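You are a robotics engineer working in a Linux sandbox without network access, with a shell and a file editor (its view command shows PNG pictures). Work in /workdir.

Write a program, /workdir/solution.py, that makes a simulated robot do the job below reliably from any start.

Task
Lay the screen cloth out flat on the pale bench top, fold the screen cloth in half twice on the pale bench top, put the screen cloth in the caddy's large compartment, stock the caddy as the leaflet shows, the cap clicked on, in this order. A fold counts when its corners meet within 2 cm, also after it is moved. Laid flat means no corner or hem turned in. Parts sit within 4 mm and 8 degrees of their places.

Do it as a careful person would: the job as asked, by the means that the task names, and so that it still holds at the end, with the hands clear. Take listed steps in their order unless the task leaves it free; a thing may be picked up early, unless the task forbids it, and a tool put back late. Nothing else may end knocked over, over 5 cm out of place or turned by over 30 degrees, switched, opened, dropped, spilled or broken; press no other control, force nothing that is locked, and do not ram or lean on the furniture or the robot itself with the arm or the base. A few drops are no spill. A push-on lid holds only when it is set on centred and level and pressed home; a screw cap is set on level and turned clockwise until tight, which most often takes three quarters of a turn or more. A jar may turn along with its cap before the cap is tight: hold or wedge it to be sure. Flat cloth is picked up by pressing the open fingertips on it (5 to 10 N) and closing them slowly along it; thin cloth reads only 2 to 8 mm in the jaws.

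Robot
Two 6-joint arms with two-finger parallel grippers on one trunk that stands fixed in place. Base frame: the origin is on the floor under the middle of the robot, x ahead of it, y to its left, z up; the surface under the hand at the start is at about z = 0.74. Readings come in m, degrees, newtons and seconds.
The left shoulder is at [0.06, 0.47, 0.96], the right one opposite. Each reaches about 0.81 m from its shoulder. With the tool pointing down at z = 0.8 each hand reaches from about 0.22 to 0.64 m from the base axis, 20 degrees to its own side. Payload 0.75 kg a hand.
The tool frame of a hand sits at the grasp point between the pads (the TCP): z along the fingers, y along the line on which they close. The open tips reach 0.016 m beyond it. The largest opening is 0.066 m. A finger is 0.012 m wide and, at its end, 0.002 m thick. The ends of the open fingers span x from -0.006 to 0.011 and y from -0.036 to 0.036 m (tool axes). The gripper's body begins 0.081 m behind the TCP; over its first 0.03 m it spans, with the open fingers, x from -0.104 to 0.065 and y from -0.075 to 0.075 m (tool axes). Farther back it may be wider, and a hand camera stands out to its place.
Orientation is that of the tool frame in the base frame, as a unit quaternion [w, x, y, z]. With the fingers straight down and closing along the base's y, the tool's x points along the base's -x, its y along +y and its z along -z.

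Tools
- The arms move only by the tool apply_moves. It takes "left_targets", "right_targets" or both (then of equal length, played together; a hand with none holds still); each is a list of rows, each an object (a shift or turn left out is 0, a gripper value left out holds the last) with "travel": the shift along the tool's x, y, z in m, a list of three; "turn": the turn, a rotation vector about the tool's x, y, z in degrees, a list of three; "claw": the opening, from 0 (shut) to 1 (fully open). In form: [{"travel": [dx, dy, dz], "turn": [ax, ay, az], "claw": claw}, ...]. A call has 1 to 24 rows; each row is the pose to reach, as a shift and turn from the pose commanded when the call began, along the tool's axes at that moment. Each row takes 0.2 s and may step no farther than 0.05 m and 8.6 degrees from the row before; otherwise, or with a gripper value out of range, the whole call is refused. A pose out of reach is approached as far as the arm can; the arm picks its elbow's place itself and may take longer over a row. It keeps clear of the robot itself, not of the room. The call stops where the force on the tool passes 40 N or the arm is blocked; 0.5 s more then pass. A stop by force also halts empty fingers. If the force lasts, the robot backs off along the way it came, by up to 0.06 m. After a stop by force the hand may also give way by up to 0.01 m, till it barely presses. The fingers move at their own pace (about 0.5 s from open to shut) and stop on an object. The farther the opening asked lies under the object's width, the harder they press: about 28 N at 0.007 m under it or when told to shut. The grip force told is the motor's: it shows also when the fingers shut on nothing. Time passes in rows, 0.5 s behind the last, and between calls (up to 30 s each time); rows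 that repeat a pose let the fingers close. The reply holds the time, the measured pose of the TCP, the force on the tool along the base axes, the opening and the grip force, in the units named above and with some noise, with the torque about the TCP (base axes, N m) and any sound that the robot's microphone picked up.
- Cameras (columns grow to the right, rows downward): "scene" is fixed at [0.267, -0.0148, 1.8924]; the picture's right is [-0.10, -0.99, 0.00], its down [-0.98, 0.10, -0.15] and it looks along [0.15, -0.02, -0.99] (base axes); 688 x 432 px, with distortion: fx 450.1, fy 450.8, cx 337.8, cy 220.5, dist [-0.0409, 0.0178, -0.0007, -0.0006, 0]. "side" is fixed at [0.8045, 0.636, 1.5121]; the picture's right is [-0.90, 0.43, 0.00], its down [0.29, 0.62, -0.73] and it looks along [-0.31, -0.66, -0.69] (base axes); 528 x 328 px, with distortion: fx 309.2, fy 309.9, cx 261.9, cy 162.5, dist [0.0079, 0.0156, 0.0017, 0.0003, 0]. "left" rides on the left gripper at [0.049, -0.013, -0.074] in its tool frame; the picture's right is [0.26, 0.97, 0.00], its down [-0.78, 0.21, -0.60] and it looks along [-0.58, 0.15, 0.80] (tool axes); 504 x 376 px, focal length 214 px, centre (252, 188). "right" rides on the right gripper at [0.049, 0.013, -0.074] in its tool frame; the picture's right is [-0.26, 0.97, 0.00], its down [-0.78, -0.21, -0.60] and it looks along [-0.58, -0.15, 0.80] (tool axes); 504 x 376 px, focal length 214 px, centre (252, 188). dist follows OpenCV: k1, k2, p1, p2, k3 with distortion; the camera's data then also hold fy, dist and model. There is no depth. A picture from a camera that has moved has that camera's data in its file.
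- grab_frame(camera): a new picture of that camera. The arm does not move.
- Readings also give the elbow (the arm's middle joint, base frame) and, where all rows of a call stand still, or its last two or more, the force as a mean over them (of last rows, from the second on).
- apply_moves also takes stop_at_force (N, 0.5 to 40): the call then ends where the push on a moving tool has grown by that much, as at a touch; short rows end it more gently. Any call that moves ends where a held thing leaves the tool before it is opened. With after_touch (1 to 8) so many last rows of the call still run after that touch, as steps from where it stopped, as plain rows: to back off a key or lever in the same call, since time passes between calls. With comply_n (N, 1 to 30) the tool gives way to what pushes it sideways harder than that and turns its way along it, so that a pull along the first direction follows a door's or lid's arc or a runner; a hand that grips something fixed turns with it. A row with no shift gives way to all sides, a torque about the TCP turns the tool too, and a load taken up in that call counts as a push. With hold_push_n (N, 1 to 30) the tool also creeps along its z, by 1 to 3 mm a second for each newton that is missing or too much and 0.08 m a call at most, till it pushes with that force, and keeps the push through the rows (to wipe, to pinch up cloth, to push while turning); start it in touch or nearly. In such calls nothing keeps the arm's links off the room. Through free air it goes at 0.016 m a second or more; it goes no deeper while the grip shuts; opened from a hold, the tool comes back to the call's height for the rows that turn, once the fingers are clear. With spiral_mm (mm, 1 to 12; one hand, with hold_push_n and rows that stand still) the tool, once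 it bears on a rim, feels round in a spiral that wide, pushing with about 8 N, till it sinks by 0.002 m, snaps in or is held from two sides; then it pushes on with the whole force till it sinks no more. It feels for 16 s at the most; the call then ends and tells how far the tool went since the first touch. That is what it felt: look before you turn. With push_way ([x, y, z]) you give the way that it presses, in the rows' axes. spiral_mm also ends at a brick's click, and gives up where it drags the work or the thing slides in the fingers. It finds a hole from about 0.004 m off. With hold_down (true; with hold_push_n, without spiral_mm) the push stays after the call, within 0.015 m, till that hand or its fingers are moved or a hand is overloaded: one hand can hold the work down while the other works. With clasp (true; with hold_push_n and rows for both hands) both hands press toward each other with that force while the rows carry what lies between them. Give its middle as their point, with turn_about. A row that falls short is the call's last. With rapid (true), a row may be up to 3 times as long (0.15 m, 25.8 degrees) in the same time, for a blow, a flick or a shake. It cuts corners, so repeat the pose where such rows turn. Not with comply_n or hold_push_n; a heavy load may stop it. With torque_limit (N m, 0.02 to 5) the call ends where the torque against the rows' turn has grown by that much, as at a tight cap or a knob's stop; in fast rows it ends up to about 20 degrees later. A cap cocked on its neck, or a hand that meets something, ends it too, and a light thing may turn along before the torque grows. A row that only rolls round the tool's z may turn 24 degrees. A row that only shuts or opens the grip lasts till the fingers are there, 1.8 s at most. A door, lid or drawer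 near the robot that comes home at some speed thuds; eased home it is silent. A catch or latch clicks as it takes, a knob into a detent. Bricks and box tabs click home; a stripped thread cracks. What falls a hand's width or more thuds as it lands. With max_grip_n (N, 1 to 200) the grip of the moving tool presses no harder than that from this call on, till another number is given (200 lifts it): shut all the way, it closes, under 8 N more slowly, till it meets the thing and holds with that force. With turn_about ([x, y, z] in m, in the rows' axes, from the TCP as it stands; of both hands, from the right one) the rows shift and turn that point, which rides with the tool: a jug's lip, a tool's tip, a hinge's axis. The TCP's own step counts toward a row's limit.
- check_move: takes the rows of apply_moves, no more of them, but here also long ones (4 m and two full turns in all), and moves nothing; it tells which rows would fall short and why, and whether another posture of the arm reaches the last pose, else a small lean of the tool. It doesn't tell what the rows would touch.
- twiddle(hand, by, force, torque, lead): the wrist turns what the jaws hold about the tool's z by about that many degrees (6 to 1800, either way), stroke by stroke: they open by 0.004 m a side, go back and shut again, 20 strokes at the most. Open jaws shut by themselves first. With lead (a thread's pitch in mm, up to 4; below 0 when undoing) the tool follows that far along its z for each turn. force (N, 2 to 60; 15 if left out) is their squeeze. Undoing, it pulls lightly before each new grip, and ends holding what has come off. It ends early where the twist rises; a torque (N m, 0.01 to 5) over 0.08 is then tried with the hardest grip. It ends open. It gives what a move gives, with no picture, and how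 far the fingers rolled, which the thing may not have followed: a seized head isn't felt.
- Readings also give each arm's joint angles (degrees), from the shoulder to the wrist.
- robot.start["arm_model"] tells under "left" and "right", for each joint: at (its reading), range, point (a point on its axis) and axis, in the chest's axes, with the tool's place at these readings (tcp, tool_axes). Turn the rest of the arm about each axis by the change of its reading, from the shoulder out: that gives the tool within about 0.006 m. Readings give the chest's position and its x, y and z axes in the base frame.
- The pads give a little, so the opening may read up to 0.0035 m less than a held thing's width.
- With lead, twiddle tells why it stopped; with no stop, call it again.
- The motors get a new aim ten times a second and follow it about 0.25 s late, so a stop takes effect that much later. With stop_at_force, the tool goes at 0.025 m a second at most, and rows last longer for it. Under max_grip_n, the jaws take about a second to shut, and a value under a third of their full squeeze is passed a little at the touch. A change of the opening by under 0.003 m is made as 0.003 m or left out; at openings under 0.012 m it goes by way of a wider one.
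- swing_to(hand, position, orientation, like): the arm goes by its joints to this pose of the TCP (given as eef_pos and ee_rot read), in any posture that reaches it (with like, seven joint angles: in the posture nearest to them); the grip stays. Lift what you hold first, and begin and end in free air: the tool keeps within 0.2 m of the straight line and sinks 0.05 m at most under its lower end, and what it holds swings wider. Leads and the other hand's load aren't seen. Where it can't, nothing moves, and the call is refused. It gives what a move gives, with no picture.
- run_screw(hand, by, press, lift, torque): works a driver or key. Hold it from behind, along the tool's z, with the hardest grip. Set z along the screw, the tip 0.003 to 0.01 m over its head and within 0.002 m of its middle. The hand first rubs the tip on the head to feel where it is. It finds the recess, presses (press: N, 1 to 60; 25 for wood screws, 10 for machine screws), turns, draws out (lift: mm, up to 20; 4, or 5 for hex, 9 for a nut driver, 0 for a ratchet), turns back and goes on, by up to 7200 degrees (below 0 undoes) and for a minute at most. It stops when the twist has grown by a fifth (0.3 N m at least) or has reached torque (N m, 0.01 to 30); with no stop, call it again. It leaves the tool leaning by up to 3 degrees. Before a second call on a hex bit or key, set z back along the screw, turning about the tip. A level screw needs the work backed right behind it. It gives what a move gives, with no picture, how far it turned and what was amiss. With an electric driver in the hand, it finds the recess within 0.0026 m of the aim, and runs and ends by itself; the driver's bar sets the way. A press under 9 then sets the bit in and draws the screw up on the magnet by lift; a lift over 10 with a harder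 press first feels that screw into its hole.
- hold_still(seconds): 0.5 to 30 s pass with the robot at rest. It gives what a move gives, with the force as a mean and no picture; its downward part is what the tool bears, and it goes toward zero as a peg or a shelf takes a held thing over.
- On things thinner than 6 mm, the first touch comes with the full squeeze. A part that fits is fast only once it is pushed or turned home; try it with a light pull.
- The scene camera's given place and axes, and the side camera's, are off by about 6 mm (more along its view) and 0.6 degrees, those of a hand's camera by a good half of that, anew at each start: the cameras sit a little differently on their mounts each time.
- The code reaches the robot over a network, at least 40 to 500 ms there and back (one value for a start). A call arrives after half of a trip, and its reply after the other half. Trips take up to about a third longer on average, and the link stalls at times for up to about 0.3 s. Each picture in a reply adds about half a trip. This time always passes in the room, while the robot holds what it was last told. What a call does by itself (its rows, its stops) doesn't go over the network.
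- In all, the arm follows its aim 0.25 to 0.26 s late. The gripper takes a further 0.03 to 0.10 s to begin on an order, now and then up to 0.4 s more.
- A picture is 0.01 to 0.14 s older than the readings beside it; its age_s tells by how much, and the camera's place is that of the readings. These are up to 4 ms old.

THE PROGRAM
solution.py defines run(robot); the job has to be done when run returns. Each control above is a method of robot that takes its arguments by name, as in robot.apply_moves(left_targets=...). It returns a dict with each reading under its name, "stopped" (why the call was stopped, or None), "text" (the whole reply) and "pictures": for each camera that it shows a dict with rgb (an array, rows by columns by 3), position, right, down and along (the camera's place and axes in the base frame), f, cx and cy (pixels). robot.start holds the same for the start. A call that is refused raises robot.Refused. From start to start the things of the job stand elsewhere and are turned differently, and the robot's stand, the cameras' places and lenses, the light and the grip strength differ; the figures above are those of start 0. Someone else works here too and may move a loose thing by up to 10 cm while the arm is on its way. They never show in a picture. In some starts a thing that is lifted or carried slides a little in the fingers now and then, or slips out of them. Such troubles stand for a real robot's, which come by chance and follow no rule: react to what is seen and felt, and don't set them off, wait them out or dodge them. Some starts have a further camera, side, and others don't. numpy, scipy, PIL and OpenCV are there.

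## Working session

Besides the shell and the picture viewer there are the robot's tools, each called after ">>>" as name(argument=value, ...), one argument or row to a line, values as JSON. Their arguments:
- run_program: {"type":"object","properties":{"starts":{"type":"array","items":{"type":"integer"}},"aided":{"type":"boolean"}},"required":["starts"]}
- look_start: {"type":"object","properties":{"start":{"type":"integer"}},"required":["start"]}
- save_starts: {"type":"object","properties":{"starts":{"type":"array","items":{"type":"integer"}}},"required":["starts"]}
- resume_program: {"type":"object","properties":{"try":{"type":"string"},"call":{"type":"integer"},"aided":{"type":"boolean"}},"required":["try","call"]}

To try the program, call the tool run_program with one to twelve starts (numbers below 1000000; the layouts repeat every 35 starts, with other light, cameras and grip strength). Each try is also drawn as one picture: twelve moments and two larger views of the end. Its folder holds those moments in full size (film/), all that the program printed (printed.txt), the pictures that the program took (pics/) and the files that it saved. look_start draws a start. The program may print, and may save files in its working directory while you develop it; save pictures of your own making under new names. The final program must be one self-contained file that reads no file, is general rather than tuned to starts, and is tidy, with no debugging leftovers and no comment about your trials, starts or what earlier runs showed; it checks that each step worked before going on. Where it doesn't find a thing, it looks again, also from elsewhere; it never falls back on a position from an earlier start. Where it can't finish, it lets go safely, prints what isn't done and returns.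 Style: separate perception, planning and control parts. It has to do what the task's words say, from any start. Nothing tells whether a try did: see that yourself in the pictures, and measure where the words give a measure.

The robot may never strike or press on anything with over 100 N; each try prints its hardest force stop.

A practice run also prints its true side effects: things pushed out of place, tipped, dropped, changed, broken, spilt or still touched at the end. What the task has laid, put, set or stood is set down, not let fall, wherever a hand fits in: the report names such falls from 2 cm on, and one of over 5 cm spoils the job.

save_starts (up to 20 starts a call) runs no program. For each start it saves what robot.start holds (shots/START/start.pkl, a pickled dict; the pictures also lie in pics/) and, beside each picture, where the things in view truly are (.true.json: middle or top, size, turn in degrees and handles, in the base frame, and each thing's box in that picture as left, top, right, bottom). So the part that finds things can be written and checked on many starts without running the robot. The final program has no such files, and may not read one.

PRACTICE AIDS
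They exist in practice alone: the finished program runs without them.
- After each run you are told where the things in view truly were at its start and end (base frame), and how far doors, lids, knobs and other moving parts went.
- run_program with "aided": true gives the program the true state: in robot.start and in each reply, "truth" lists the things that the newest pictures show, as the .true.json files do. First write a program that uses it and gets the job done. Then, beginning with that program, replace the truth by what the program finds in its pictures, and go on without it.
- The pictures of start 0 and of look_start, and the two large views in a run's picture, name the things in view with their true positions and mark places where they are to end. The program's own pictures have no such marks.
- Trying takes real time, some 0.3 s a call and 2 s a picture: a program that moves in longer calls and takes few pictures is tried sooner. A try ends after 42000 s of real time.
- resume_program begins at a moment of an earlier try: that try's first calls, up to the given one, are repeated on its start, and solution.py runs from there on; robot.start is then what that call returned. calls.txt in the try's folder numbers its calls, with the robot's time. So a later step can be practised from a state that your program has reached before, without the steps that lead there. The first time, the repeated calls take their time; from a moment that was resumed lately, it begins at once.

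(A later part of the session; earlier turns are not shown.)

```bash
cd /workdir/src; cat 62_part_jobs.py 24_bench.py
```

```text
# ======================================================================================
# The job: clearing room and stocking the caddy
# ======================================================================================

STOCKING_ORDER = (BOTTLE, CAP, BRUSH, TUBE, BULB)
SEARCH_POSES = [("left", 5, 0.33), ("left", 5, 0.5), ("left", 35, 0.5), ("left", 45, 0.34),
                ("right", 55, 0.4), ("right", 35, 0.5), ("right", 5, 0.42), ("right", -15, 0.3)]


def survey(rig, bench):
    """Look at the whole bench with the arms out of the way."""
    rig.stow(*SIDES)
    bench.update(rig.look("scene", 2))


def hand_views(rig, z=0.97):
    """Pictures of the bench from the hands' cameras, one at a time."""
    for side, azimuth, reach in SEARCH_POSES:
        rig.fetch(side, polar_pose(side, azimuth, reach, z), FULL_OPENING)
        yield rig.look(side)


def find_bench(rig, scene):
    """The bench with the caddy and the tray on it; what the scene camera does not show, the hands' cameras look for."""
    bench, views = Bench(scene), hand_views(rig, 1.05)
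    while not (bench.caddy and bench.tray):
        view = next(views, None)
        if view is None:
            raise Trouble("the caddy and the tray cannot both be found")
        bench.update_boxes(view, only_missing=True)
        survey(rig, bench)
    return bench


def search(rig, bench, part):
    """If it is not known where a part is, look for it from above and then with the hands' cameras."""
    if part not in bench.loose:
        survey(rig, bench)
    return part in bench.loose or any(bench.update_from_hand(view, part) for view in hand_views(rig))


def locate(rig, bench, part):
    if not search(rig, bench, part):
        raise Trouble(f"the {part.name} cannot be found")
    return bench.loose[part]


def handle(rig, bench, part, plan, finish):
    """Take a part and finish with it as told. After a mishap, stand it somewhere if it is still held."""
    handler = Handler(rig, bench, part, plan)
    try:
        handler.take()
        finish(handler)
        return True
    except Mishap as mishap:
        log('MISHAP', mishap)  #D
        bench.failed[part].append(plan)
        rescue(handler)
        return False


def rescue(handler):
    """Stand a held part on a free spot close by; failing that, lower it where it is."""
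    errors, part = handler.arm.errors, handler.part
    try:
        if handler.held and handler.view:
            here = handler.held.carried(handler.grip, handler.arm.goal).foot
            handler.go_to(handler.arm.goal.shifted(UP * max(OVER_CADDY_Z - here[2], 0.035 * (part is CAP))))
            for spot in free_spots(handler.bench, part, [], lambda spots: length(spots - here[:2])):
                for _, yaw in grasps(errors, spot, handler.plan.lean, narrow_opening(part), handler.bench.solids()):
                    handler.plan = replace(handler.plan, put_yaw=yaw)
                    if can_turn(errors, handler.arm.goal, handler.pose_for(at_height(spot.foot, CARRY_Z))):
                        return handler.set_down(spot.foot)
    except Mishap as mishap:
        log('MISHAP in rescue', mishap)  #D
    try:
        if handler.held:
            handler.lower(handler.arm.pose.tip[2] - BENCH_Z)
    except Mishap:
        pass
    handler.let_go()


def shift_part(rig, bench, part, keep_out, cost):
    """Bring a part to the cheapest free spot that a hand can reach; False if there is no way."""
    plan = plan_shift(rig.errors, bench, locate(rig, bench, part), keep_out, cost)
    if plan:
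        handle(rig, bench, part, plan, Handler.stand_up if plan.goal.standing else Handler.lay_down)
    return plan is not None


def make_way(rig, bench, part, keep_out):
    """Move the nearest neighbour of a part that no hand can get at."""
    here = bench.loose[part].middle[:2]
    apart = {other: length(sighting.middle[:2] - here) for other, sighting in bench.loose.items() if other is not part}
    return any(shift_part(rig, bench, other, keep_out + [Solid(here, 0, radius=0.17)], lambda spots: length(spots - here))
               for other in sorted(apart, key=lambda other: (other is BRUSH, apart[other])) if apart[other] < 0.16)


def clear_room(rig, bench):
    """Stand the parts aside that are in the way of the work on the cloth. One that the cloth covers has to wait."""
    left_out, patience = [], {part: len(plans) + 2 for part, plans in bench.failed.items()}
    for _ in range(12):
        survey(rig, bench)
        in_way = [part for part in bench.in_the_way() if part not in left_out and len(bench.failed[part]) < patience[part]]
        if not in_way:
            break
        part = max(in_way, key=lambda part: bench.loose[part].middle[1])
        here, keep_out = bench.loose[part].middle[:2], [bench.work_area(0.09)]
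        no_nearer = [Solid(here - [0, 1], 0, half=(1, 1.05))]
        if not (shift_part(rig, bench, part, keep_out, lambda spots: length(spots - here) - spots[:, 1])
                or shift_part(rig, bench, part, no_nearer, lambda spots: length(spots - SHOULDER["left"][:2]))):
            left_out.append(part)


def stock_part(rig, bench, part):
    """Put one part in its place, by way of the middle of the bench if the right hand cannot reach it."""
    relay = lambda spots: length(spots - [bench.corner[0] + 0.14, -0.06])
    for _ in range(12):
        survey(rig, bench)
        sighting, rig.heard = locate(rig, bench, part), ""
        plan = sighting.standing and plan_transfer(rig.errors["right"], bench, sighting, [bench.seat(part)], bench.failed[part])
        if plan and plan.cost < 8:
            if handle(rig, bench, part, plan, Handler.put_on_bottle if part is CAP else Handler.seat):
                seen = bench.in_seat(rig.look("right"), part)
                if seen:
                    if part is CAP:
                        click_cap(rig, seen)
                    return bench.seated.append(part)
        elif not shift_part(rig, bench, part, [], relay) and not make_way(rig, bench, part, []):
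            raise Trouble(f"no hand can get at the {part.name}")
    raise Trouble(f"the {part.name} could not be put in its place")


def click_cap(rig, cap):
    if "snap" not in rig.heard and not any(press_cap(rig, cap.at(CAP.height)) for _ in range(3)):
        raise Trouble("the cap does not click on")


def still_seated(rig, bench, part):
    """Look at a part in the caddy from above, from up to three sides."""
    place = bench.seat(part).foot[:2]
    for turn in (0, -35, 35):
        yaw = heading(place - SHOULDER["right"][:2]) + turn
        pose = reaching(rig.arms["right"].errors, at_height(place - 0.01 * direction(yaw), SAFE_Z), yaw)
        if pose:
            rig.fetch("right", pose, FULL_OPENING)
            if bench.in_seat(rig.look("right"), part):
                return True
    return False


def stock_caddy(rig, bench):
    """Put all the parts in their places, then see that they are all still there."""
    for _ in range(3):
        for part in STOCKING_ORDER:
            if part not in bench.seated:
                stock_part(rig, bench, part)
                log('STOCKED', part.name)  #D
        for part in STOCKING_ORDER[::-1]:
            under_cap = part is BOTTLE and CAP in bench.seated
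            if not under_cap and not still_seated(rig, bench, part):
                bench.seated.remove(part)
        if len(bench.seated) == len(STOCKING_ORDER):
            return
    raise Trouble("the parts do not stay in their places")


# ======================================================================================
# Perception: the caddy's sockets, and what is known of the bench
# ======================================================================================

BENCH_WIDTH, WIDTH_IN_USE = 1.24, 1.06      # leads lie along the right end
LINING = 0.004                    # the floors of the tray and the caddy lie this high above the bench
TRAY = Solid(np.zeros(2), BENCH_Z + 0.018, half=(0.04, 0.125))
CADDY = Solid(np.zeros(2), BENCH_Z + 0.036, half=(0.14, 0.106))
COMPARTMENT = Solid(np.array([-0.036, 0.0]), BENCH_Z + LINING, half=(0.1, 0.101))
SOCKETS = {     # from left to right as the leaflet has them: place in the caddy, height and middle radius of the rim
    BOTTLE: ((0.103, 0.0762), 0.0357, 0.021), BRUSH: ((0.103, 0.0282), 0.0357, 0.0103),
    TUBE: ((0.103, -0.0148), 0.0357, 0.0155), BULB: ((0.103, -0.072), 0.0252, 0.0175)}
TRUNK = [Solid(np.zeros(2), 0.843, half=(0.16, 0.284)), Solid(np.zeros(2), 0.808, half=(0.189, 0.5)),
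         *(Solid(SHOULDER[side][:2], 0.885, 0.121) for side in SIDES)]      # what the arms keep clear of by themselves
COLLAR = 0.103                    # the height on the bottle of the collar over which the cap goes
CAP_SEAT = 0.0925                 # the height on the bottle of the cap's lower edge when it is on


def rim_points(caddy, part, wider=0.0):
    place, height, radius = SOCKETS[part]
    circle = np.array([direction(angle) for angle in range(0, 360, 8)])
    return at_height(caddy.place(place) + (radius + wider) * circle, BENCH_Z + height + caddy.top - CADDY.top)


def rim_in_view(view, caddy, part):
    """Which points of a socket's rim the picture shows."""
    pixels = view.project(rim_points(caddy, part))
    return view.inside(pixels, 3) & (sample(view.hidden, pixels) == 0)


def fit_sockets(view, caddy, part, empty):
    """The caddy moved to where the empty sockets' rims shine, one of them best; and how clearly that one shows.
    Where several rims are in view, their spacing also tells how far below the camera they are."""
    shade, middle = np.log(blur(view.rgb.mean(2), 0.6) + 4), rim_points(caddy, part).mean(0)
    slope = (middle - view.pose.place)[:2] / (middle - view.pose.place)[2]

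    def moved(x, y, rise=0.0, turn=0.0):
        place = middle[:2] + [x, y] + rise * slope + rot_z(turn)[:2, :2] @ (caddy.middle - middle[:2])
        return replace(caddy, middle=place, top=caddy.top + rise, yaw=caddy.yaw + turn)

    def shine(box, which):
        hole, inner, outer, beside = (sample(shade, view.project(rim_points(box, which, wider)))
                                      for wider in (-0.0022, -0.0008, 0.0008, 0.0022))
        steps = (inner - hole).clip(-0.1, 0.3) + (outer - beside).clip(-0.1, 0.3)
        return (steps * rim_in_view(view, box, which)).mean()

    all_shine = lambda x: sum(shine(moved(*x), which) for which in [part, *empty])
    fit = max(itertools.product(np.arange(-0.015, 0.0151, 0.0015), repeat=2), key=all_shine)
    fit = climb(lambda x: shine(moved(*x), part), fit, [0.001, 0.001])
    if sum(rim_in_view(view, moved(*fit), which).mean() > 0.6 for which in empty) > 1:
        rises = np.arange(-0.006, 0.0061, 0.002) + CADDY.top - caddy.top
        fit = climb(all_shine, max(([*fit, rise, turn] for rise in rises for turn in (-1, 0, 1)), key=all_shine), [0.0005, 0.0005, 0.001, 0.5])
    return moved(*fit), shine(moved(*fit), part)


class Bench:
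    """What is known of the bench top and the things on it."""

    def __init__(self, scene):
        self.corner = find_bench_corner(scene)
        self.tray = self.caddy = self.cloth = None
        self.fold_faces = None                              # the direction from the cloth's middle to its last fold
        self.berth = 0.045                                  # how far the parts are kept from the cloth
        self.loose, self.seated = {}, []
        self.failed = {part: [] for part in PARTS}          # the ways to handle each part that have not worked
        self.update(scene)

    def place(self, back, right):
        """The point so far behind the bench's front edge and so far from its left edge."""
        return self.corner + [back, -right]

    def floor_at(self, places):
        """The height on which a part would rest; 0 off the part of the bench that is in use."""
        places = np.asarray(places)[..., :2]
        in_use = (abs(places - self.place(0.23, WIDTH_IN_USE / 2)) < [0.23, WIDTH_IN_USE / 2]).all(-1)
        lined = sum(box.beside(places) < 0 for box in (self.tray, self.caddy) if box)
        return in_use * (BENCH_Z + LINING * lined)

    def compartment(self):
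        return replace(COMPARTMENT, middle=self.caddy.place(COMPARTMENT.middle), yaw=self.caddy.yaw)

    def seat(self, part):
        """The part in its place in the caddy."""
        foot = at_height(self.caddy.place(SOCKETS[BOTTLE if part is CAP else part][0]), BENCH_Z + LINING + self.caddy.top - CADDY.top)
        return Sighting(part, foot + (part is CAP) * CAP_SEAT * UP, UP)

    def without_seated(self, view, but=None):
        for part in self.seated:
            view = view if part is but else hide(view, self.seat(part), margin=4)
        return view

    def in_seat(self, view, part):
        """The part, if a picture from close by shows it in its place."""
        seat = self.seat(part)
        seen = fit_seated(self.without_seated(view, but=part) if part is not CAP else view, seat, CADDY.top)
        log('in_seat', part.name, mm(seen.middle - seat.middle), 'tilt %.1f score %.2f' % (seen.tilt, seen.score), true_part(RIG[0], part))  #D
        shot(view, 'seat', seen.pieces())  #D
        return seen if seen.score > 0.42 and length(seen.middle - seat.middle) < 0.007 and seen.tilt < 7 else None

    def work_area(self, margin=0.0):
        """The part of the bench that the work on the cloth needs."""
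        return Solid(self.place(0.25, 0.68), 0, margin, (0.3, 0.34))

    def in_the_way(self):
        """The loose parts that stand in the work area or by the cloth."""
        near_cloth = lambda sighting: self.cloth is not None and self.cloth.depth(sighting.balls()).max() > -self.berth
        return [part for part, sighting in self.loose.items() if (part is not BRUSH or not self.tray.beside(sighting.foot) < 0)
                and (self.work_area().beside(sighting.middle) < 0 or near_cloth(sighting))]

    def note_caddy(self, caddy):
        self.caddy = replace(caddy, yaw=wrap(caddy.yaw, 180))

    def update_boxes(self, view, only_missing=False):
        """Look for the caddy and the tray. The slim brush is too faint from afar, but its ring is on the tray."""
        tray, caddy = find_box(view, TRAY, "tray", self.floor_at), find_box(view, CADDY, "grey", self.floor_at)
        is_news = lambda seen, known: seen and (not known or not only_missing and length(seen.middle - known.middle) > 0.012)
        if is_news(caddy, self.caddy):
            self.note_caddy(caddy)
        if is_news(tray, self.tray):
            if not self.tray or BRUSH in self.loose and length(self.loose[BRUSH].foot[:2] - self.tray.middle) < 0.02:
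                self.loose[BRUSH] = resting(BRUSH, tray.middle, BENCH_Z + LINING)
            self.tray = tray

    def update(self, scene):
        """Take in a picture of the scene camera."""
        self.update_boxes(scene)
        self.scene = scene  #D
        self.cloth = see_cloth(scene, self.floor_at)
        wanted = [part for part in PARTS if part is not BRUSH and part not in self.seated]
        self.loose.update(find_parts(self.without_seated(scene), self.floor_at, wanted, self.loose, least=0.2))

    def update_from_hand(self, view, part):
        """Look for a part in a picture of a hand's camera."""
        wanted = [other for other in ([BOTTLE] if part is CAP else []) + [part] if other not in self.seated]
        found = find_parts(self.without_seated(view), self.floor_at, wanted, self.loose, least=0.33)
        for q, f in found.items(): log('hand sees', q.name, mm(f.foot), 'tilt %.0f col %.2f crisp %.2f' % (f.tilt, f.score, crispness(view, f, 2)), true_part(RIG[0], q))  #D
        self.loose.update(found)
        return found.get(part)

    def fixtures(self):
        """The robot's trunk, the leaflet that leans away at the back, the wall on the right, and the leads."""
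        back = [Solid(self.place(depth + 0.3, BENCH_WIDTH / 2), BENCH_Z + top, half=(0.3, BENCH_WIDTH / 2))
                for depth, top in ((0.475, 0.07), (0.51, 0.15), (0.55, 0.3))]
        return TRUNK + back + [Solid(self.place(0.3, BENCH_WIDTH + 0.3), 2.0, half=(1.0, 0.3)),
                               Solid(self.place(0.45, 1.15), BENCH_Z + 0.012, half=(0.21, 0.07))]

    def caddy_solids(self):
        caddy = self.caddy
        return caddy.hollow(BENCH_Z + LINING) + [Solid(caddy.place((0.0655, 0)), caddy.top, 0.0015, (0, caddy.half[1]), caddy.yaw)] + [
            Solid(caddy.place(place), BENCH_Z + height, radius + 0.001) for place, height, radius in SOCKETS.values()]

    def standing(self, without=()):
        sightings = [sighting for sighting in (*self.loose.values(), *map(self.seat, self.seated)) if sighting.part not in without]
        return [solid for sighting in sightings for solid in sighting.solids()]

    def solids(self, without=()):
        return self.fixtures() + self.tray.hollow(BENCH_Z + LINING) + self.caddy_solids() + self.standing(without)
```

```bash
cd /workdir/dev; cp -r ../src ../src_ctx18; cat > x5.py <<'E'
def peek(rig,bench,way,tag):
    F=bench.cloth.full_corners(); k=(F@direction(way)).argmax(); c=F[k]; out=unit(unit(c-F[k-1])+unit(c-F[(k+1)%4]))
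    side=min(SIDES,key=lambda s:abs(wrap(heading(c-SHOULDER[s][:2])-heading(out)))); E=rig.errors[side]
    rig.fetch(side,reaching(E,at_height(c-0.06*out,SAFE_Z),heading(out),30),FULL_OPENING)
    for t,h,d in ((30,0.04,0.02),(45,0.04,0.04),(52,0.035,0.055)):
        p=reaching(E,at_height(c-d*out,BENCH_Z+h),heading(out),t)
        if p is None or clearance(hand_balls(p,FULL_OPENING),bench.solids())<0.003: log('no peek',t); continue
        rig.move(side,p); v=rig.look(side); shot(v,'peek_%s%d'%(tag,t))
        pickle.dump(dict(view=pack(v),truth=dict(TRUTH),outline=bench.cloth.points,corner=c,out=out,scene=rig.scene_pose.place),open('p%03d_%s%d.pkl'%(rig.robot.n,tag,t),'wb'))
    rig.stow(side)
E
cat > t22.py <<'E'
FILM+=['ridge']
def clog(tag):
    if ORD[0] is not None and tag[0]!='f': tr(tag)
def mid_hook(bench): layers(bench,ORD[0])
def run(robot):
    rig=begin(robot,ST)
    try:
        bench=Bench(rig.look('scene',2)); bench.fold_faces=rig.extra['faces']; setup(bench); tr('start')
        if PEEK:
            for w in (135,-135): peek(rig,bench,heading(bench.fold_faces)+w,'f1')
        fold_again(rig,bench); look_at_cloth(rig,bench); layers(bench,ORD[0]); log(lies_folded(bench.cloth,2))
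        if PEEK: peek(rig,bench,heading(bench.fold_faces)+135,'f2')
    except Exception: log(traceback.format_exc())
    log('real',time.time()-T0)
E
python3 - <<'E'
from ed import *
sub('src/34_plan_folds.py',("first = Pinch(fold + 0.015 * inward, yaw, tilt, 0.046)","first = Pinch(fold + 0.015 * inward, yaw, tilt, RIDGE_GATHER)"),
("RIDGE_SPAN = 0.115 ","RIDGE_GATHER = 0.058                          # the width of cloth that is gathered into that ridge\nRIDGE_SPAN = 0.115 "))
E
echo "ST='084_start43/st2_255.pkl'; PEEK=1" > var.py; python3 build.py dbg.py x3.py x5.py t22.py var.py
```

```text
(no output)
```

>>> resume_program(
  try="084_start43",
  call=255,
  aided=true,
)

```text
start 43: the program ran to its end; ended at 637 s after 56 calls; force stops 0; side effects: none; picture: runs/085_start43/film.png
truly, at the start (base frame, m): screen cloth middle [0.482, 0.129, 0.761], its own corners [[0.588, 0.13, 0.752], [0.52, 0.164, 0.741], [0.427, 0.138, 0.741], [0.501, 0.018, 0.776]], 23% lying open; pale bench top top [0.595, -0.19, 0.74], turned 90.0 degrees; caddy's large compartment top [0.414, -0.485, 0.744], turned -90.0 degrees; screen cleaner middle [0.449, 0.195, 0.799], turned -136.0 degrees; dusting brush middle [0.28, 0.135, 0.8], turned -90.0 degrees; swab tube middle [0.308, 0.28, 0.785], turned 4.0 degrees; air bulb middle [0.377, 0.016, 0.801], turned 172.0 degrees; pump cap middle [0.275, 0.024, 0.759], turned -177.0 degrees; supplies tray middle [0.28, 0.13, 0.749], turned -90.0 degrees
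truly, at the end (base frame, m): screen cloth middle [0.413, -0.22, 0.745], its own corners [[0.483, -0.155, 0.742], [0.473, -0.144, 0.741], [0.481, -0.144, 0.747], [0.485, -0.15, 0.747]], 27% lying open; pale bench top top [0.595, -0.19, 0.74], turned 90.0 degrees; caddy's large compartment top [0.414, -0.485, 0.744], turned -90.0 degrees; screen cleaner middle [0.457, 0.364, 0.799], turned -92.0 degrees; dusting brush middle [0.28, 0.134, 0.8], turned -90.0 degrees; swab tube middle [0.308, 0.28, 0.785], turned 4.0 degrees; air bulb middle [0.414, 0.245, 0.801], turned -157.0 degrees; pump cap middle [0.355, 0.362, 0.755], turned 110.0 degrees; supplies tray middle [0.28, 0.129, 0.749], turned -90.0 degrees
```

```bash
cd /workdir/dev; cut -c1-220 ../runs/085_start43/log.txt; rm -f ../view/a.png; python3 z.py 3 '085_start43/s*peek*' '085_start43/s*ridge_r*'
```

```text
[257 t517] TR start u [ 146  146 -149 -151] v [142 139 132 136] z [2 1 7 9] max 297 xy 297 top 0.751 w [0.0315, 0.0315]
[258 t524] no peek 30
[258 t524] no peek 45
[271 t549] site [393.0, -90.5] -107 cost 0.7
[271 t549] tipped right 45
[271 t549] tipped left 15
[271 t549] F2 plan [384.5, -45.7] -27 [30, -7] [[338.0, -73.7], [448.0, -107.3]] -107
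[275 t557] bear {'left': ([2.8, -3.1, 8.6], 3.2, [-4.0, 7.0, 9.0])}
[276 t561] pinched {'left': ([384.5, -45.7], -27, 30, 0.0072, [4.2, -5.2, 0.6], 5, 0)}
[277 t562] hold [0.0049]
[283 t572] TR ridge u [ 116  116 -126 -124] v [108 107 109 111] z [2 1 7 8] max 242 xy 242 top 0.778 w [0.0049, 0.0395]
[285 t577] hold [0.0049, 0.0076]
[295 t598] f0 area 0.258 sides [143.5, 143.0, 145.4, 140.6] bulge [8.3, 6.6, 2.8, 3.9] miss [8.3, 6.8, 0.6, 4.9] 
[295 t598] LAYERS u [134 147 151 146] v [68 57 66 70] z [2 1 7 7] max 17 top 0.762 share 1.03 [152.8, 153.2]
[295 t598] carry plan [379.2, -113.0] -116 40
[299 t612] hold [0.003]
[306 t624] f1 area 0.262 sides [140.1, 140.0, 151.3, 137.1] bulge [10.0, 8.5, 4.3, 4.1] miss [10.3, 10.8, 2.3, 6.5] 
[306 t624] LAYERS u [145 156 156 150] v [66 56 64 68] z [2 1 7 7] max 15 top 0.759 share 1.05 [152.0, 156.0]
[306 t624] False
[309 t632] no peek 45
[309 t632] no peek 52
[311 t637] real 616.4060983657837
```

View /workdir/view/a.png

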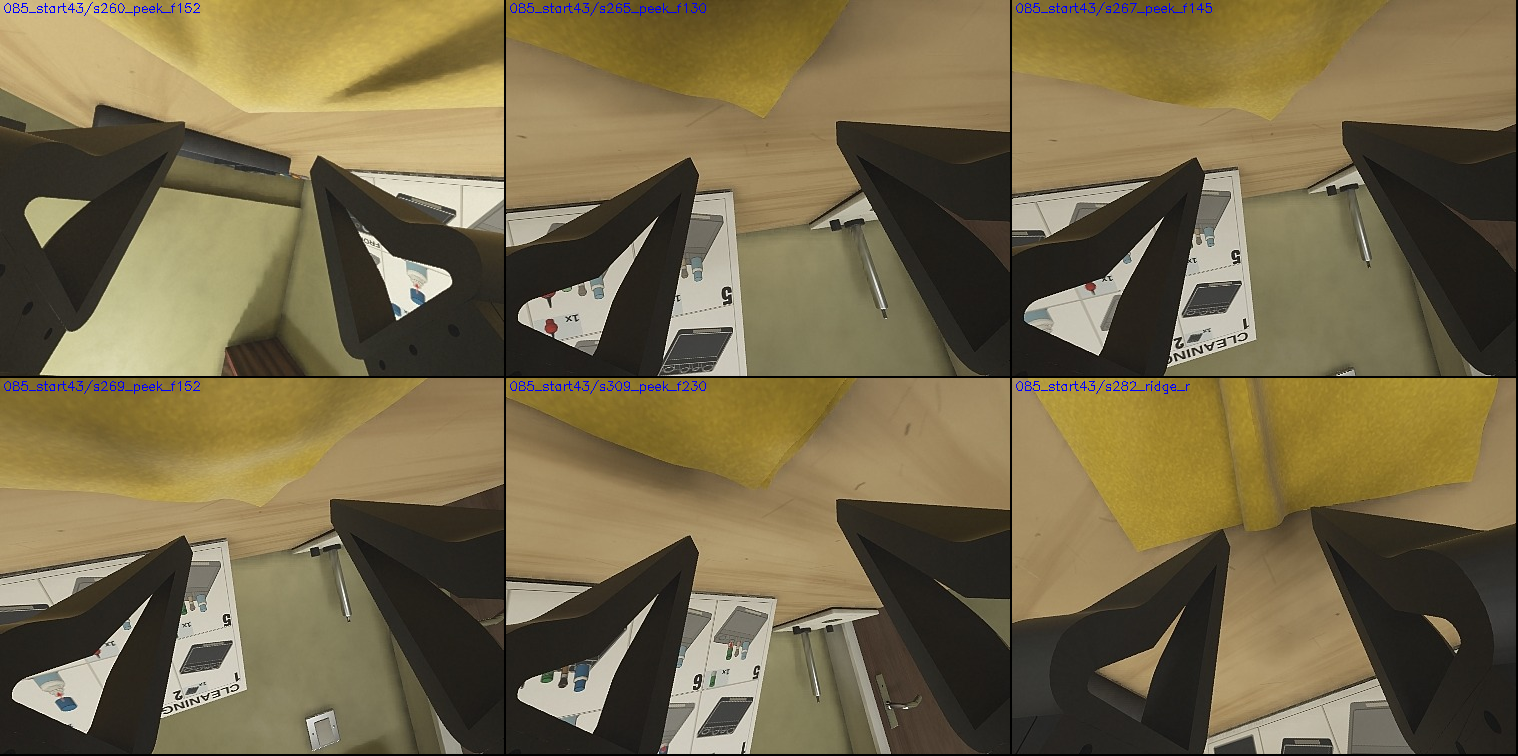

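```bash
cd /workdir/dev; cat > var.py <<'E'
ST='084_start43/st2_255.pkl'; PEEK=1
_peek=peek
def peek(rig,bench,way,tag):
    if tag=='f1': _peek(rig,bench,way,tag)
_tr=take_ridge
def take_ridge(rig,side,grip):
    _tr(rig,side,grip); see(rig,'closed',('right',))
    rig.take(rig.robot.hold_still(seconds=2)); tr('still')
    g=rig.arms[side].goal; y=g.axes[:,1]
    rig.play({side:[g.shifted(y*s) for s in (0.004,0.008,0.004,0,-0.004,-0.008,-0.004,0)]}); see(rig,'wiggled',('right',))
_follow=follow
def follow(rig,paths,**o):
    if len(paths)==2:
        _follow(rig,{s:p[:1] for s,p in paths.items()}); see(rig,'up1',('right',)); paths={s:p[1:] for s,p in paths.items()}
        k=int(np.argmax([p.tip[2] for p in paths['left']]))+1
        _follow(rig,{s:p[:k] for s,p in paths.items()}); see(rig,'hang',('right','side',)); paths={s:p[k:] for s,p in paths.items()}
    _follow(rig,paths,**o)
E
python3 build.py dbg.py x3.py x5.py t22.py var.py
```

```text
(no output)
```

>>> resume_program(
  try="084_start43",
  call=255,
  aided=true,
)

```text
start 43: the program ran to its end; ended at 606 s after 50 calls; force stops 0; side effects: none; picture: runs/086_start43/film.png
truly, at the start (base frame, m): screen cloth middle [0.482, 0.129, 0.761], its own corners [[0.588, 0.13, 0.752], [0.52, 0.164, 0.741], [0.427, 0.138, 0.741], [0.501, 0.018, 0.776]], 23% lying open; pale bench top top [0.595, -0.19, 0.74], turned 90.0 degrees; caddy's large compartment top [0.414, -0.485, 0.744], turned -90.0 degrees; screen cleaner middle [0.449, 0.195, 0.799], turned -136.0 degrees; dusting brush middle [0.28, 0.135, 0.8], turned -90.0 degrees; swab tube middle [0.308, 0.28, 0.785], turned 4.0 degrees; air bulb middle [0.377, 0.016, 0.801], turned 172.0 degrees; pump cap middle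 [0.275, 0.024, 0.759], turned -177.0 degrees; supplies tray middle [0.28, 0.13, 0.749], turned -90.0 degrees
truly, at the end (base frame, m): screen cloth middle [0.405, -0.039, 0.745], its own corners [[0.491, -0.007, 0.741], [0.468, 0.037, 0.741], [0.502, -0.005, 0.745], [0.505, -0.017, 0.743]], 29% lying open; pale bench top top [0.595, -0.19, 0.74], turned 90.0 degrees; caddy's large compartment top [0.414, -0.485, 0.744], turned -90.0 degrees; screen cleaner middle [0.457, 0.364, 0.799], turned -92.0 degrees; dusting brush middle [0.28, 0.134, 0.8], turned -90.0 degrees; swab tube middle [0.308, 0.28, 0.785], turned 4.0 degrees; air bulb middle [0.414, 0.245, 0.801], turned -157.0 degrees; pump cap middle [0.355, 0.362, 0.755], turned 110.0 degrees; supplies tray middle [0.28, 0.129, 0.749], turned -90.0 degrees
```

```bash
cd /workdir/dev; cut -c1-220 ../runs/086_start43/log.txt; rm -f ../view/a.png; python3 z.py 3 '086_start43/s*ridge_r*' '086_start43/s*_right.jpg' '086_start43/s*_side.jpg'
```

```text
[257 t517] TR start u [ 146  146 -149 -151] v [142 139 132 136] z [2 1 7 9] max 297 xy 297 top 0.751 w [0.0315, 0.0315]
[258 t524] no peek 30
[258 t524] no peek 45
[271 t549] site [393.0, -90.5] -107 cost 0.7
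[271 t549] tipped right 45
[271 t549] tipped left 15
[271 t549] F2 plan [384.5, -45.7] -27 [30, -7] [[338.0, -73.7], [448.0, -107.3]] -107
[275 t558] bear {'left': ([3.4, -3.4, 9.0], 3.1, [-4.0, 7.0, 10.0])}
[276 t562] pinched {'left': ([384.5, -45.7], -27, 30, 0.0042, [4.5, -6.1, 1.2], 5, 0)}
[277 t562] hold [0.0042]
[283 t573] TR ridge u [ 122  124 -125 -122] v [ 97  97 108 110] z [3 1 7 7] max 249 xy 249 top 0.783 w [0.0042, 0.0395]
[285 t578] hold [0.0042, 0.0042]
[286 t578] TR closed u [ 107  123 -106 -102] v [106  98 117 118] z [1 2 7 7] max 230 xy 230 top 0.783 w [0.0042, 0.0042]
[287 t580] TR still u [ 107  123 -106 -102] v [106  98 117 118] z [1 2 7 7] max 230 xy 230 top 0.783 w [0.0042, 0.0042]
[289 t583] TR wiggled u [108 131 -92 -91] v [106  88 124 124] z [1 3 7 9] max 226 xy 226 top 0.785 w [0.0042, 0.0034]
[291 t584] TR up1 u [ 96 122 -91 -90] v [108  88 122 123] z [1 2 6 8] max 215 xy 215 top 0.816 w [0.0042, 0.0034]
[294 t586] TR hang u [ -3  -3  -9 -14] v [106  76 114 119] z [60 27 59 68] max 61 xy 45 top 0.946 w [0.0042, 0.0034]
[303 t604] f0 area 0.275 sides [122.7, 143.5, 143.8, 165.6] bulge [4.1, 3.7, 7.0, 30.4] miss [14.3, 2.1, 2.6, -0.5] 
[303 t604] LAYERS u [144 172 151 142] v [49  8 58 66] z [1 1 5 3] max 65 top 0.763 share 1.10 [171.0, 174.7]
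[305 t604] f1 area 0.275 sides [124.1, 143.7, 142.6, 166.6] bulge [3.9, 4.2, 5.9, 30.7] miss [14.4, 1.7, 2.6, -0.2] 
[305 t604] LAYERS u [144 172 151 142] v [49  8 57 66] z [1 1 5 3] max 65 top 0.763 share 1.10 [170.8, 175.3]
[305 t604] False
[305 t604] real 135.08710432052612
```

View /workdir/view/a.png

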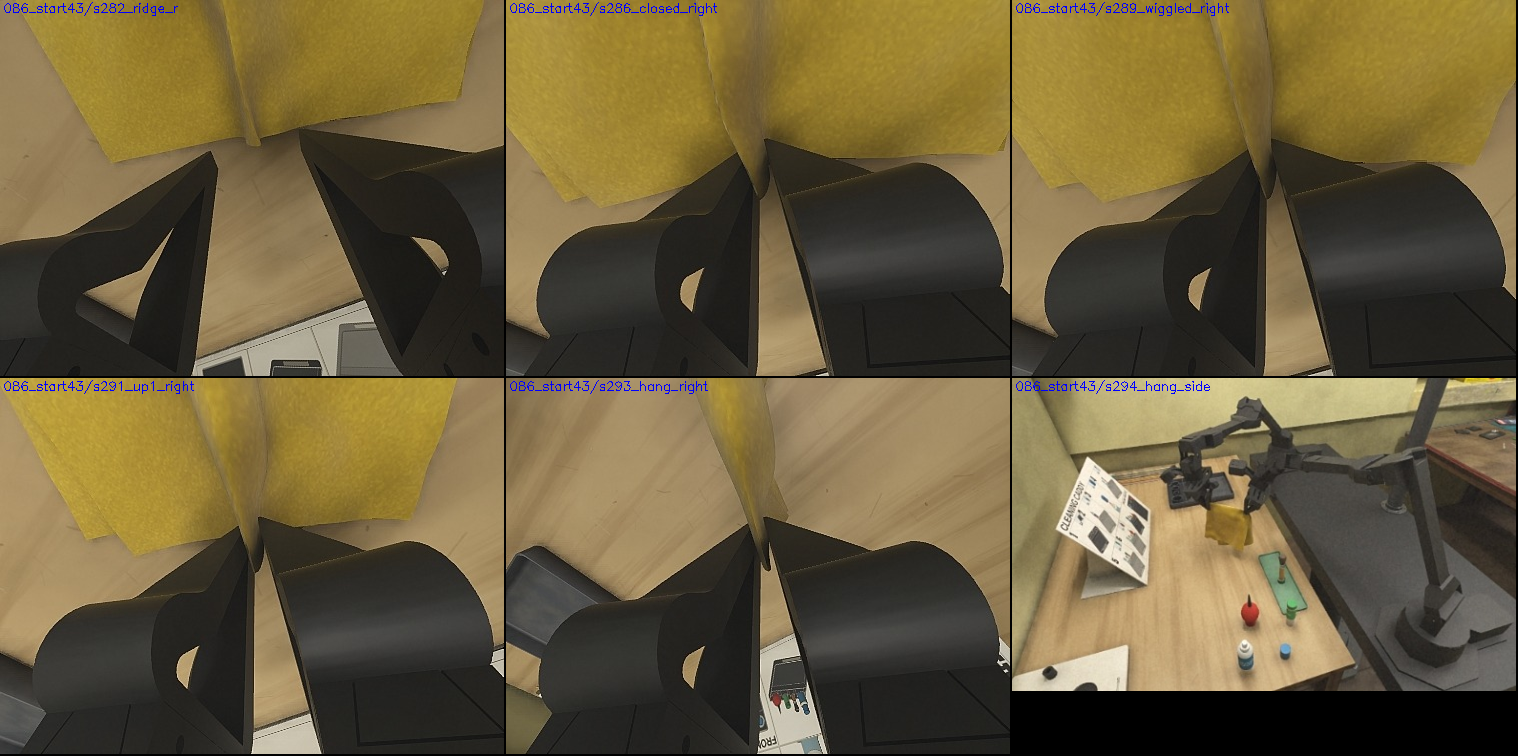

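```bash
cd /workdir/dev; python3 build.py >/dev/null; cat > a48.py <<'E'
from a23 import *
R=[]
I=lambda a:' '.join('%3d'%round(1000*x) for x in np.ravel(a))
for run in sys.argv[1:]:
  last=None
  for f in files(run):
    D=pickle.load(open(f,'rb')); o=Outline(D['outline']); C=np.array(D['truth']['screen cloth']['own_corners'])
    g=length(C[:,None]-C[None]).max(); xy=length((C[:,None]-C[None])[...,:2]).max()
    if last is not None and abs(C-last).max()<0.002: continue
    last=C
    if o.share<0.3 and lies_folded(o,2,0.01):
        F=o.full_corners(); k=length(F-C[:,:2].mean(0)).argmin(); F=np.roll(F,-k,0)
        R.append((xy,'%s %-6s %s%s xy %2d 3d %2d | sides %s dg %s miss %s share %.2f box %s'%(run,re.search(r'start(\d+)',f)[1]+f.split('_')[-1][:-4],'TF'[not lies_folded(o,2)],'c' if D['caddy'][0][1]+0.05>o.middle[1] else ' ',1000*xy,1000*g,I(length(F-np.roll(F,-1,0))),I(length(F[:2]-F[2:])),I(-o.depth(F)),4*o.share,I(o.box()))))
for r in sorted(R): print(r[1])
E
python3 a48.py 066 067 077 083 084 085
```

```text
066 32f15  Tc xy  6 3d 17 | sides 153 148 148 149 dg 208 214 miss   5   6   3   4 share 1.02 box 150 151
067 42f21  Tc xy  7 3d  7 | sides 150 145 145 148 dg 209 207 miss   6   2   4   4 share 0.99 box 148 149
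084 64f26  T  xy  7 3d 17 | sides 150 151 147 151 dg 210 214 miss   4   3   3   3 share 1.03 box 151 153
084 44f24  Tc xy  7 3d  8 | sides 145 148 148 146 dg 204 211 miss   0   5   3   4 share 1.01 box 150 151
084 64f25  T  xy  7 3d 16 | sides 151 147 149 153 dg 209 215 miss   5   4   1   5 share 1.03 box 152 152
084 47f56  T  xy  8 3d 12 | sides 146 147 145 151 dg 203 213 miss   2   5   0   4 share 1.01 box 148 152
066 27f12  Tc xy  8 3d 10 | sides 152 147 146 155 dg 210 214 miss   7   5   5   6 share 1.02 box 151 154
067 38f25  Tc xy  8 3d 11 | sides 146 145 148 147 dg 205 210 miss   3   4   4   7 share 1.00 box 149 151
084 47f57  Tc xy  8 3d 13 | sides 148 148 144 151 dg 206 211 miss   4   4   1   7 share 1.00 box 148 150
077 52f2   Tc xy  8 3d 12 | sides 149 149 146 146 dg 207 210 miss   3   5   4   4 share 1.00 box 150 150
077 52f1   T  xy  8 3d 12 | sides 147 149 147 155 dg 208 214 miss   4   5   3   4 share 1.02 box 149 154
084 46f35  T  xy  8 3d 13 | sides 150 150 146 154 dg 210 214 miss   6   7   3   5 share 1.03 box 150 154
084 47f55  T  xy  8 3d 13 | sides 146 147 145 150 dg 204 212 miss   3   5   0   3 share 1.00 box 148 151
084 44f22  Tc xy  9 3d 10 | sides 148 148 145 148 dg 206 210 miss   3   5   4   4 share 1.00 box 149 150
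084 46f18  Tc xy  9 3d 17 | sides 148 150 146 147 dg 206 212 miss   5   6   6   5 share 1.01 box 150 152
084 46f36  Tc xy  9 3d 15 | sides 152 149 143 146 dg 208 210 miss   7   6   4   4 share 1.01 box 151 151
084 51f62  T  xy  9 3d 14 | sides 148 144 148 155 dg 207 213 miss   7   5   3   8 share 1.00 box 148 152
084 47f20  Tc xy  9 3d 16 | sides 148 145 145 148 dg 206 209 miss   4   4   1   6 share 1.00 box 148 150
084 44f21  T  xy  9 3d  9 | sides 148 146 146 153 dg 209 211 miss   5   3   2   3 share 1.02 box 149 154
077 52f0   T  xy  9 3d 13 | sides 146 147 148 151 dg 206 213 miss   3   4   3   3 share 1.01 box 150 152
084 46f34  T  xy  9 3d 14 | sides 148 151 148 152 dg 211 212 miss   6   6   5   2 share 1.03 box 150 153
066 23f28  Tc xy  9 3d 12 | sides 152 145 144 149 dg 209 209 miss   5   3   5   4 share 1.02 box 151 153
084 44f20  T  xy 10 3d 10 | sides 149 145 147 151 dg 207 212 miss   5   4   2   4 share 1.01 box 149 152
066 26f24  Tc xy 10 3d 19 | sides 150 149 144 146 dg 209 207 miss   8   5   5   5 share 1.00 box 151 151
084 64f27  Tc xy 10 3d 18 | sides 149 148 145 147 dg 202 214 miss   1   7   3   5 share 1.00 box 150 151
066 23f27  T  xy 11 3d 14 | sides 156 143 146 156 dg 213 212 miss   8   8   6   1 share 1.05 box 155 156
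084 41f21  Tc xy 12 3d 17 | sides 149 145 146 153 dg 208 212 miss   7   5   3   4 share 1.01 box 149 151
066 26f23  T  xy 12 3d 24 | sides 147 144 149 155 dg 211 210 miss   9   5   6   5 share 1.02 box 150 155
067 42f20  T  xy 12 3d 12 | sides 149 146 147 153 dg 209 211 miss   6   3   4   4 share 1.01 box 150 152
084 43f12  F  xy 12 3d 14 | sides 156 152 146 153 dg 211 218 miss   6  12   6   2 share 1.06 box 156 156
084 51f61  T  xy 13 3d 14 | sides 148 148 148 149 dg 206 213 miss   7   6   3   5 share 1.01 box 149 152
084 51f63  Tc xy 13 3d 14 | sides 153 146 145 145 dg 207 209 miss   9   6   3   5 share 1.00 box 149 151
084 46f16  T  xy 13 3d 21 | sides 151 148 147 151 dg 211 211 miss   7   5   4   5 share 1.03 box 151 153
084 46f17  T  xy 13 3d 20 | sides 151 148 147 156 dg 211 215 miss   7   7   3   7 share 1.04 box 153 154
066 27f11  T  xy 13 3d 14 | sides 154 147 146 154 dg 214 211 miss  11   3   4   4 share 1.03 box 152 154
084 48f17  T  xy 13 3d 15 | sides 149 145 144 150 dg 204 211 miss   2   5   2   5 share 1.01 box 149 151
084 43f11  F  xy 13 3d 14 | sides 159 145 145 153 dg 207 219 miss   6  15   4   3 share 1.04 box 155 156
084 47f19  T  xy 13 3d 18 | sides 151 148 144 155 dg 208 215 miss   6   7   0   5 share 1.03 box 150 154
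084 41f20  T  xy 13 3d 14 | sides 149 148 148 153 dg 209 213 miss   7   6   4   3 share 1.02 box 150 152
084 47f18  T  xy 14 3d 18 | sides 150 150 146 153 dg 209 214 miss   6   7   2   3 share 1.02 box 149 153
067 48f14  F  xy 14 3d 14 | sides 151 146 145 160 dg 216 210 miss  11   4   4   4 share 1.03 box 150 156
084 41f19  T  xy 14 3d 14 | sides 149 148 147 149 dg 207 212 miss   6   7   4   3 share 1.01 box 150 152
067 49f12  Tc xy 14 3d 22 | sides 150 149 145 150 dg 210 210 miss   5   5   6   2 share 1.02 box 150 153
083 45f5   T  xy 14 3d 15 | sides 149 148 147 153 dg 207 214 miss   4   5   2   4 share 1.02 box 150 153
085 43f1   F  xy 14 3d 14 | sides 153 154 145 157 dg 213 218 miss   7  10  10   2 share 1.05 box 152 156
067 49f11  T  xy 15 3d 20 | sides 150 150 146 155 dg 211 213 miss   4   5   4   3 share 1.04 box 151 155
083 45f6   Tc xy 15 3d 19 | sides 153 147 145 147 dg 211 207 miss   8   4   4   3 share 1.00 box 149 152
067 54f38  F  xy 15 3d 15 | sides 165 144 147 155 dg 207 223 miss   8  18   2   5 share 1.04 box 154 160
084 48f18  T  xy 15 3d 17 | sides 147 148 147 153 dg 209 211 miss   3   4   3   4 share 1.03 box 150 153
067 48f13  F  xy 15 3d 16 | sides 151 144 146 160 dg 217 208 miss  12   2   6   3 share 1.04 box 151 157
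083 45f4   T  xy 15 3d 16 | sides 148 147 149 149 dg 208 212 miss   3   3   4   2 share 1.02 box 150 151
084 48f19  Tc xy 15 3d 18 | sides 148 149 146 150 dg 209 211 miss   2   4   4   4 share 1.02 box 150 152
067 49f10  T  xy 16 3d 21 | sides 149 149 145 152 dg 211 209 miss   5   4   5   1 share 1.03 box 150 153
085 43f0   T  xy 16 3d 17 | sides 153 151 143 152 dg 212 212 miss   5   8   7   0 share 1.03 box 153 153
067 42f19  T  xy 17 3d 17 | sides 148 147 147 150 dg 209 209 miss   5   3   5   2 share 1.01 box 150 151
067 57f39  T  xy 17 3d 17 | sides 146 150 147 149 dg 207 212 miss   2   9   4   5 share 1.01 box 153 154
084 56f40  F  xy 19 3d 21 | sides 150 149 143 153 dg 202 219 miss   7  14   4   4 share 1.01 box 150 157
084 50f66  Tc xy 20 3d 26 | sides 153 147 142 152 dg 209 212 miss   6   5   3   3 share 1.02 box 151 153
067 54f37  F  xy 20 3d 20 | sides 161 137 147 156 dg 206 218 miss   9  15   4   4 share 1.02 box 153 159
067 57f37  F  xy 20 3d 20 | sides 159 148 143 157 dg 210 219 miss   9   8   3   5 share 1.05 box 157 157
067 52f22  F  xy 20 3d 21 | sides 153 147 147 158 dg 212 215 miss   6   6   2   5 share 1.03 box 152 155
067 57f36  F  xy 21 3d 21 | sides 160 134 143 157 dg 202 216 miss  11   7   4   5 share 1.00 box 154 159
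067 52f21  T  xy 22 3d 23 | sides 155 147 145 152 dg 214 209 miss   8   4   3   0 share 1.03 box 151 154
067 38f24  T  xy 23 3d 24 | sides 147 146 150 156 dg 209 215 miss   4   3   4   8 share 1.02 box 150 153
067 39f52  F  xy 24 3d 33 | sides 146 147 147 164 dg 213 213 miss  14   5   4   4 share 1.04 box 149 161
084 56f39  T  xy 24 3d 24 | sides 150 150 139 147 dg 200 213 miss   5  11   7   1 share 0.98 box 148 154
067 38f23  T  xy 25 3d 25 | sides 149 145 149 155 dg 211 212 miss   6   2   5   6 share 1.01 box 150 153
084 50f64  T  xy 26 3d 26 | sides 154 146 148 153 dg 209 214 miss  10   4   3   6 share 1.03 box 153 153
084 50f65  T  xy 26 3d 26 | sides 153 148 145 155 dg 212 213 miss  10   5   2   4 share 1.04 box 152 155
067 39f51  F  xy 26 3d 34 | sides 145 144 148 163 dg 214 210 miss  14   2   5   3 share 1.03 box 151 161
067 38f69  F  xy 27 3d 29 | sides 147 149 149 163 dg 212 217 miss  10  10   6   6 share 1.04 box 150 160
067 38f68  F  xy 27 3d 28 | sides 143 149 147 159 dg 211 212 miss   9   8   6   4 share 1.03 box 149 158
066 32f14  T  xy 28 3d 29 | sides 152 147 148 151 dg 209 213 miss   4   9   4   3 share 1.02 box 152 153
```

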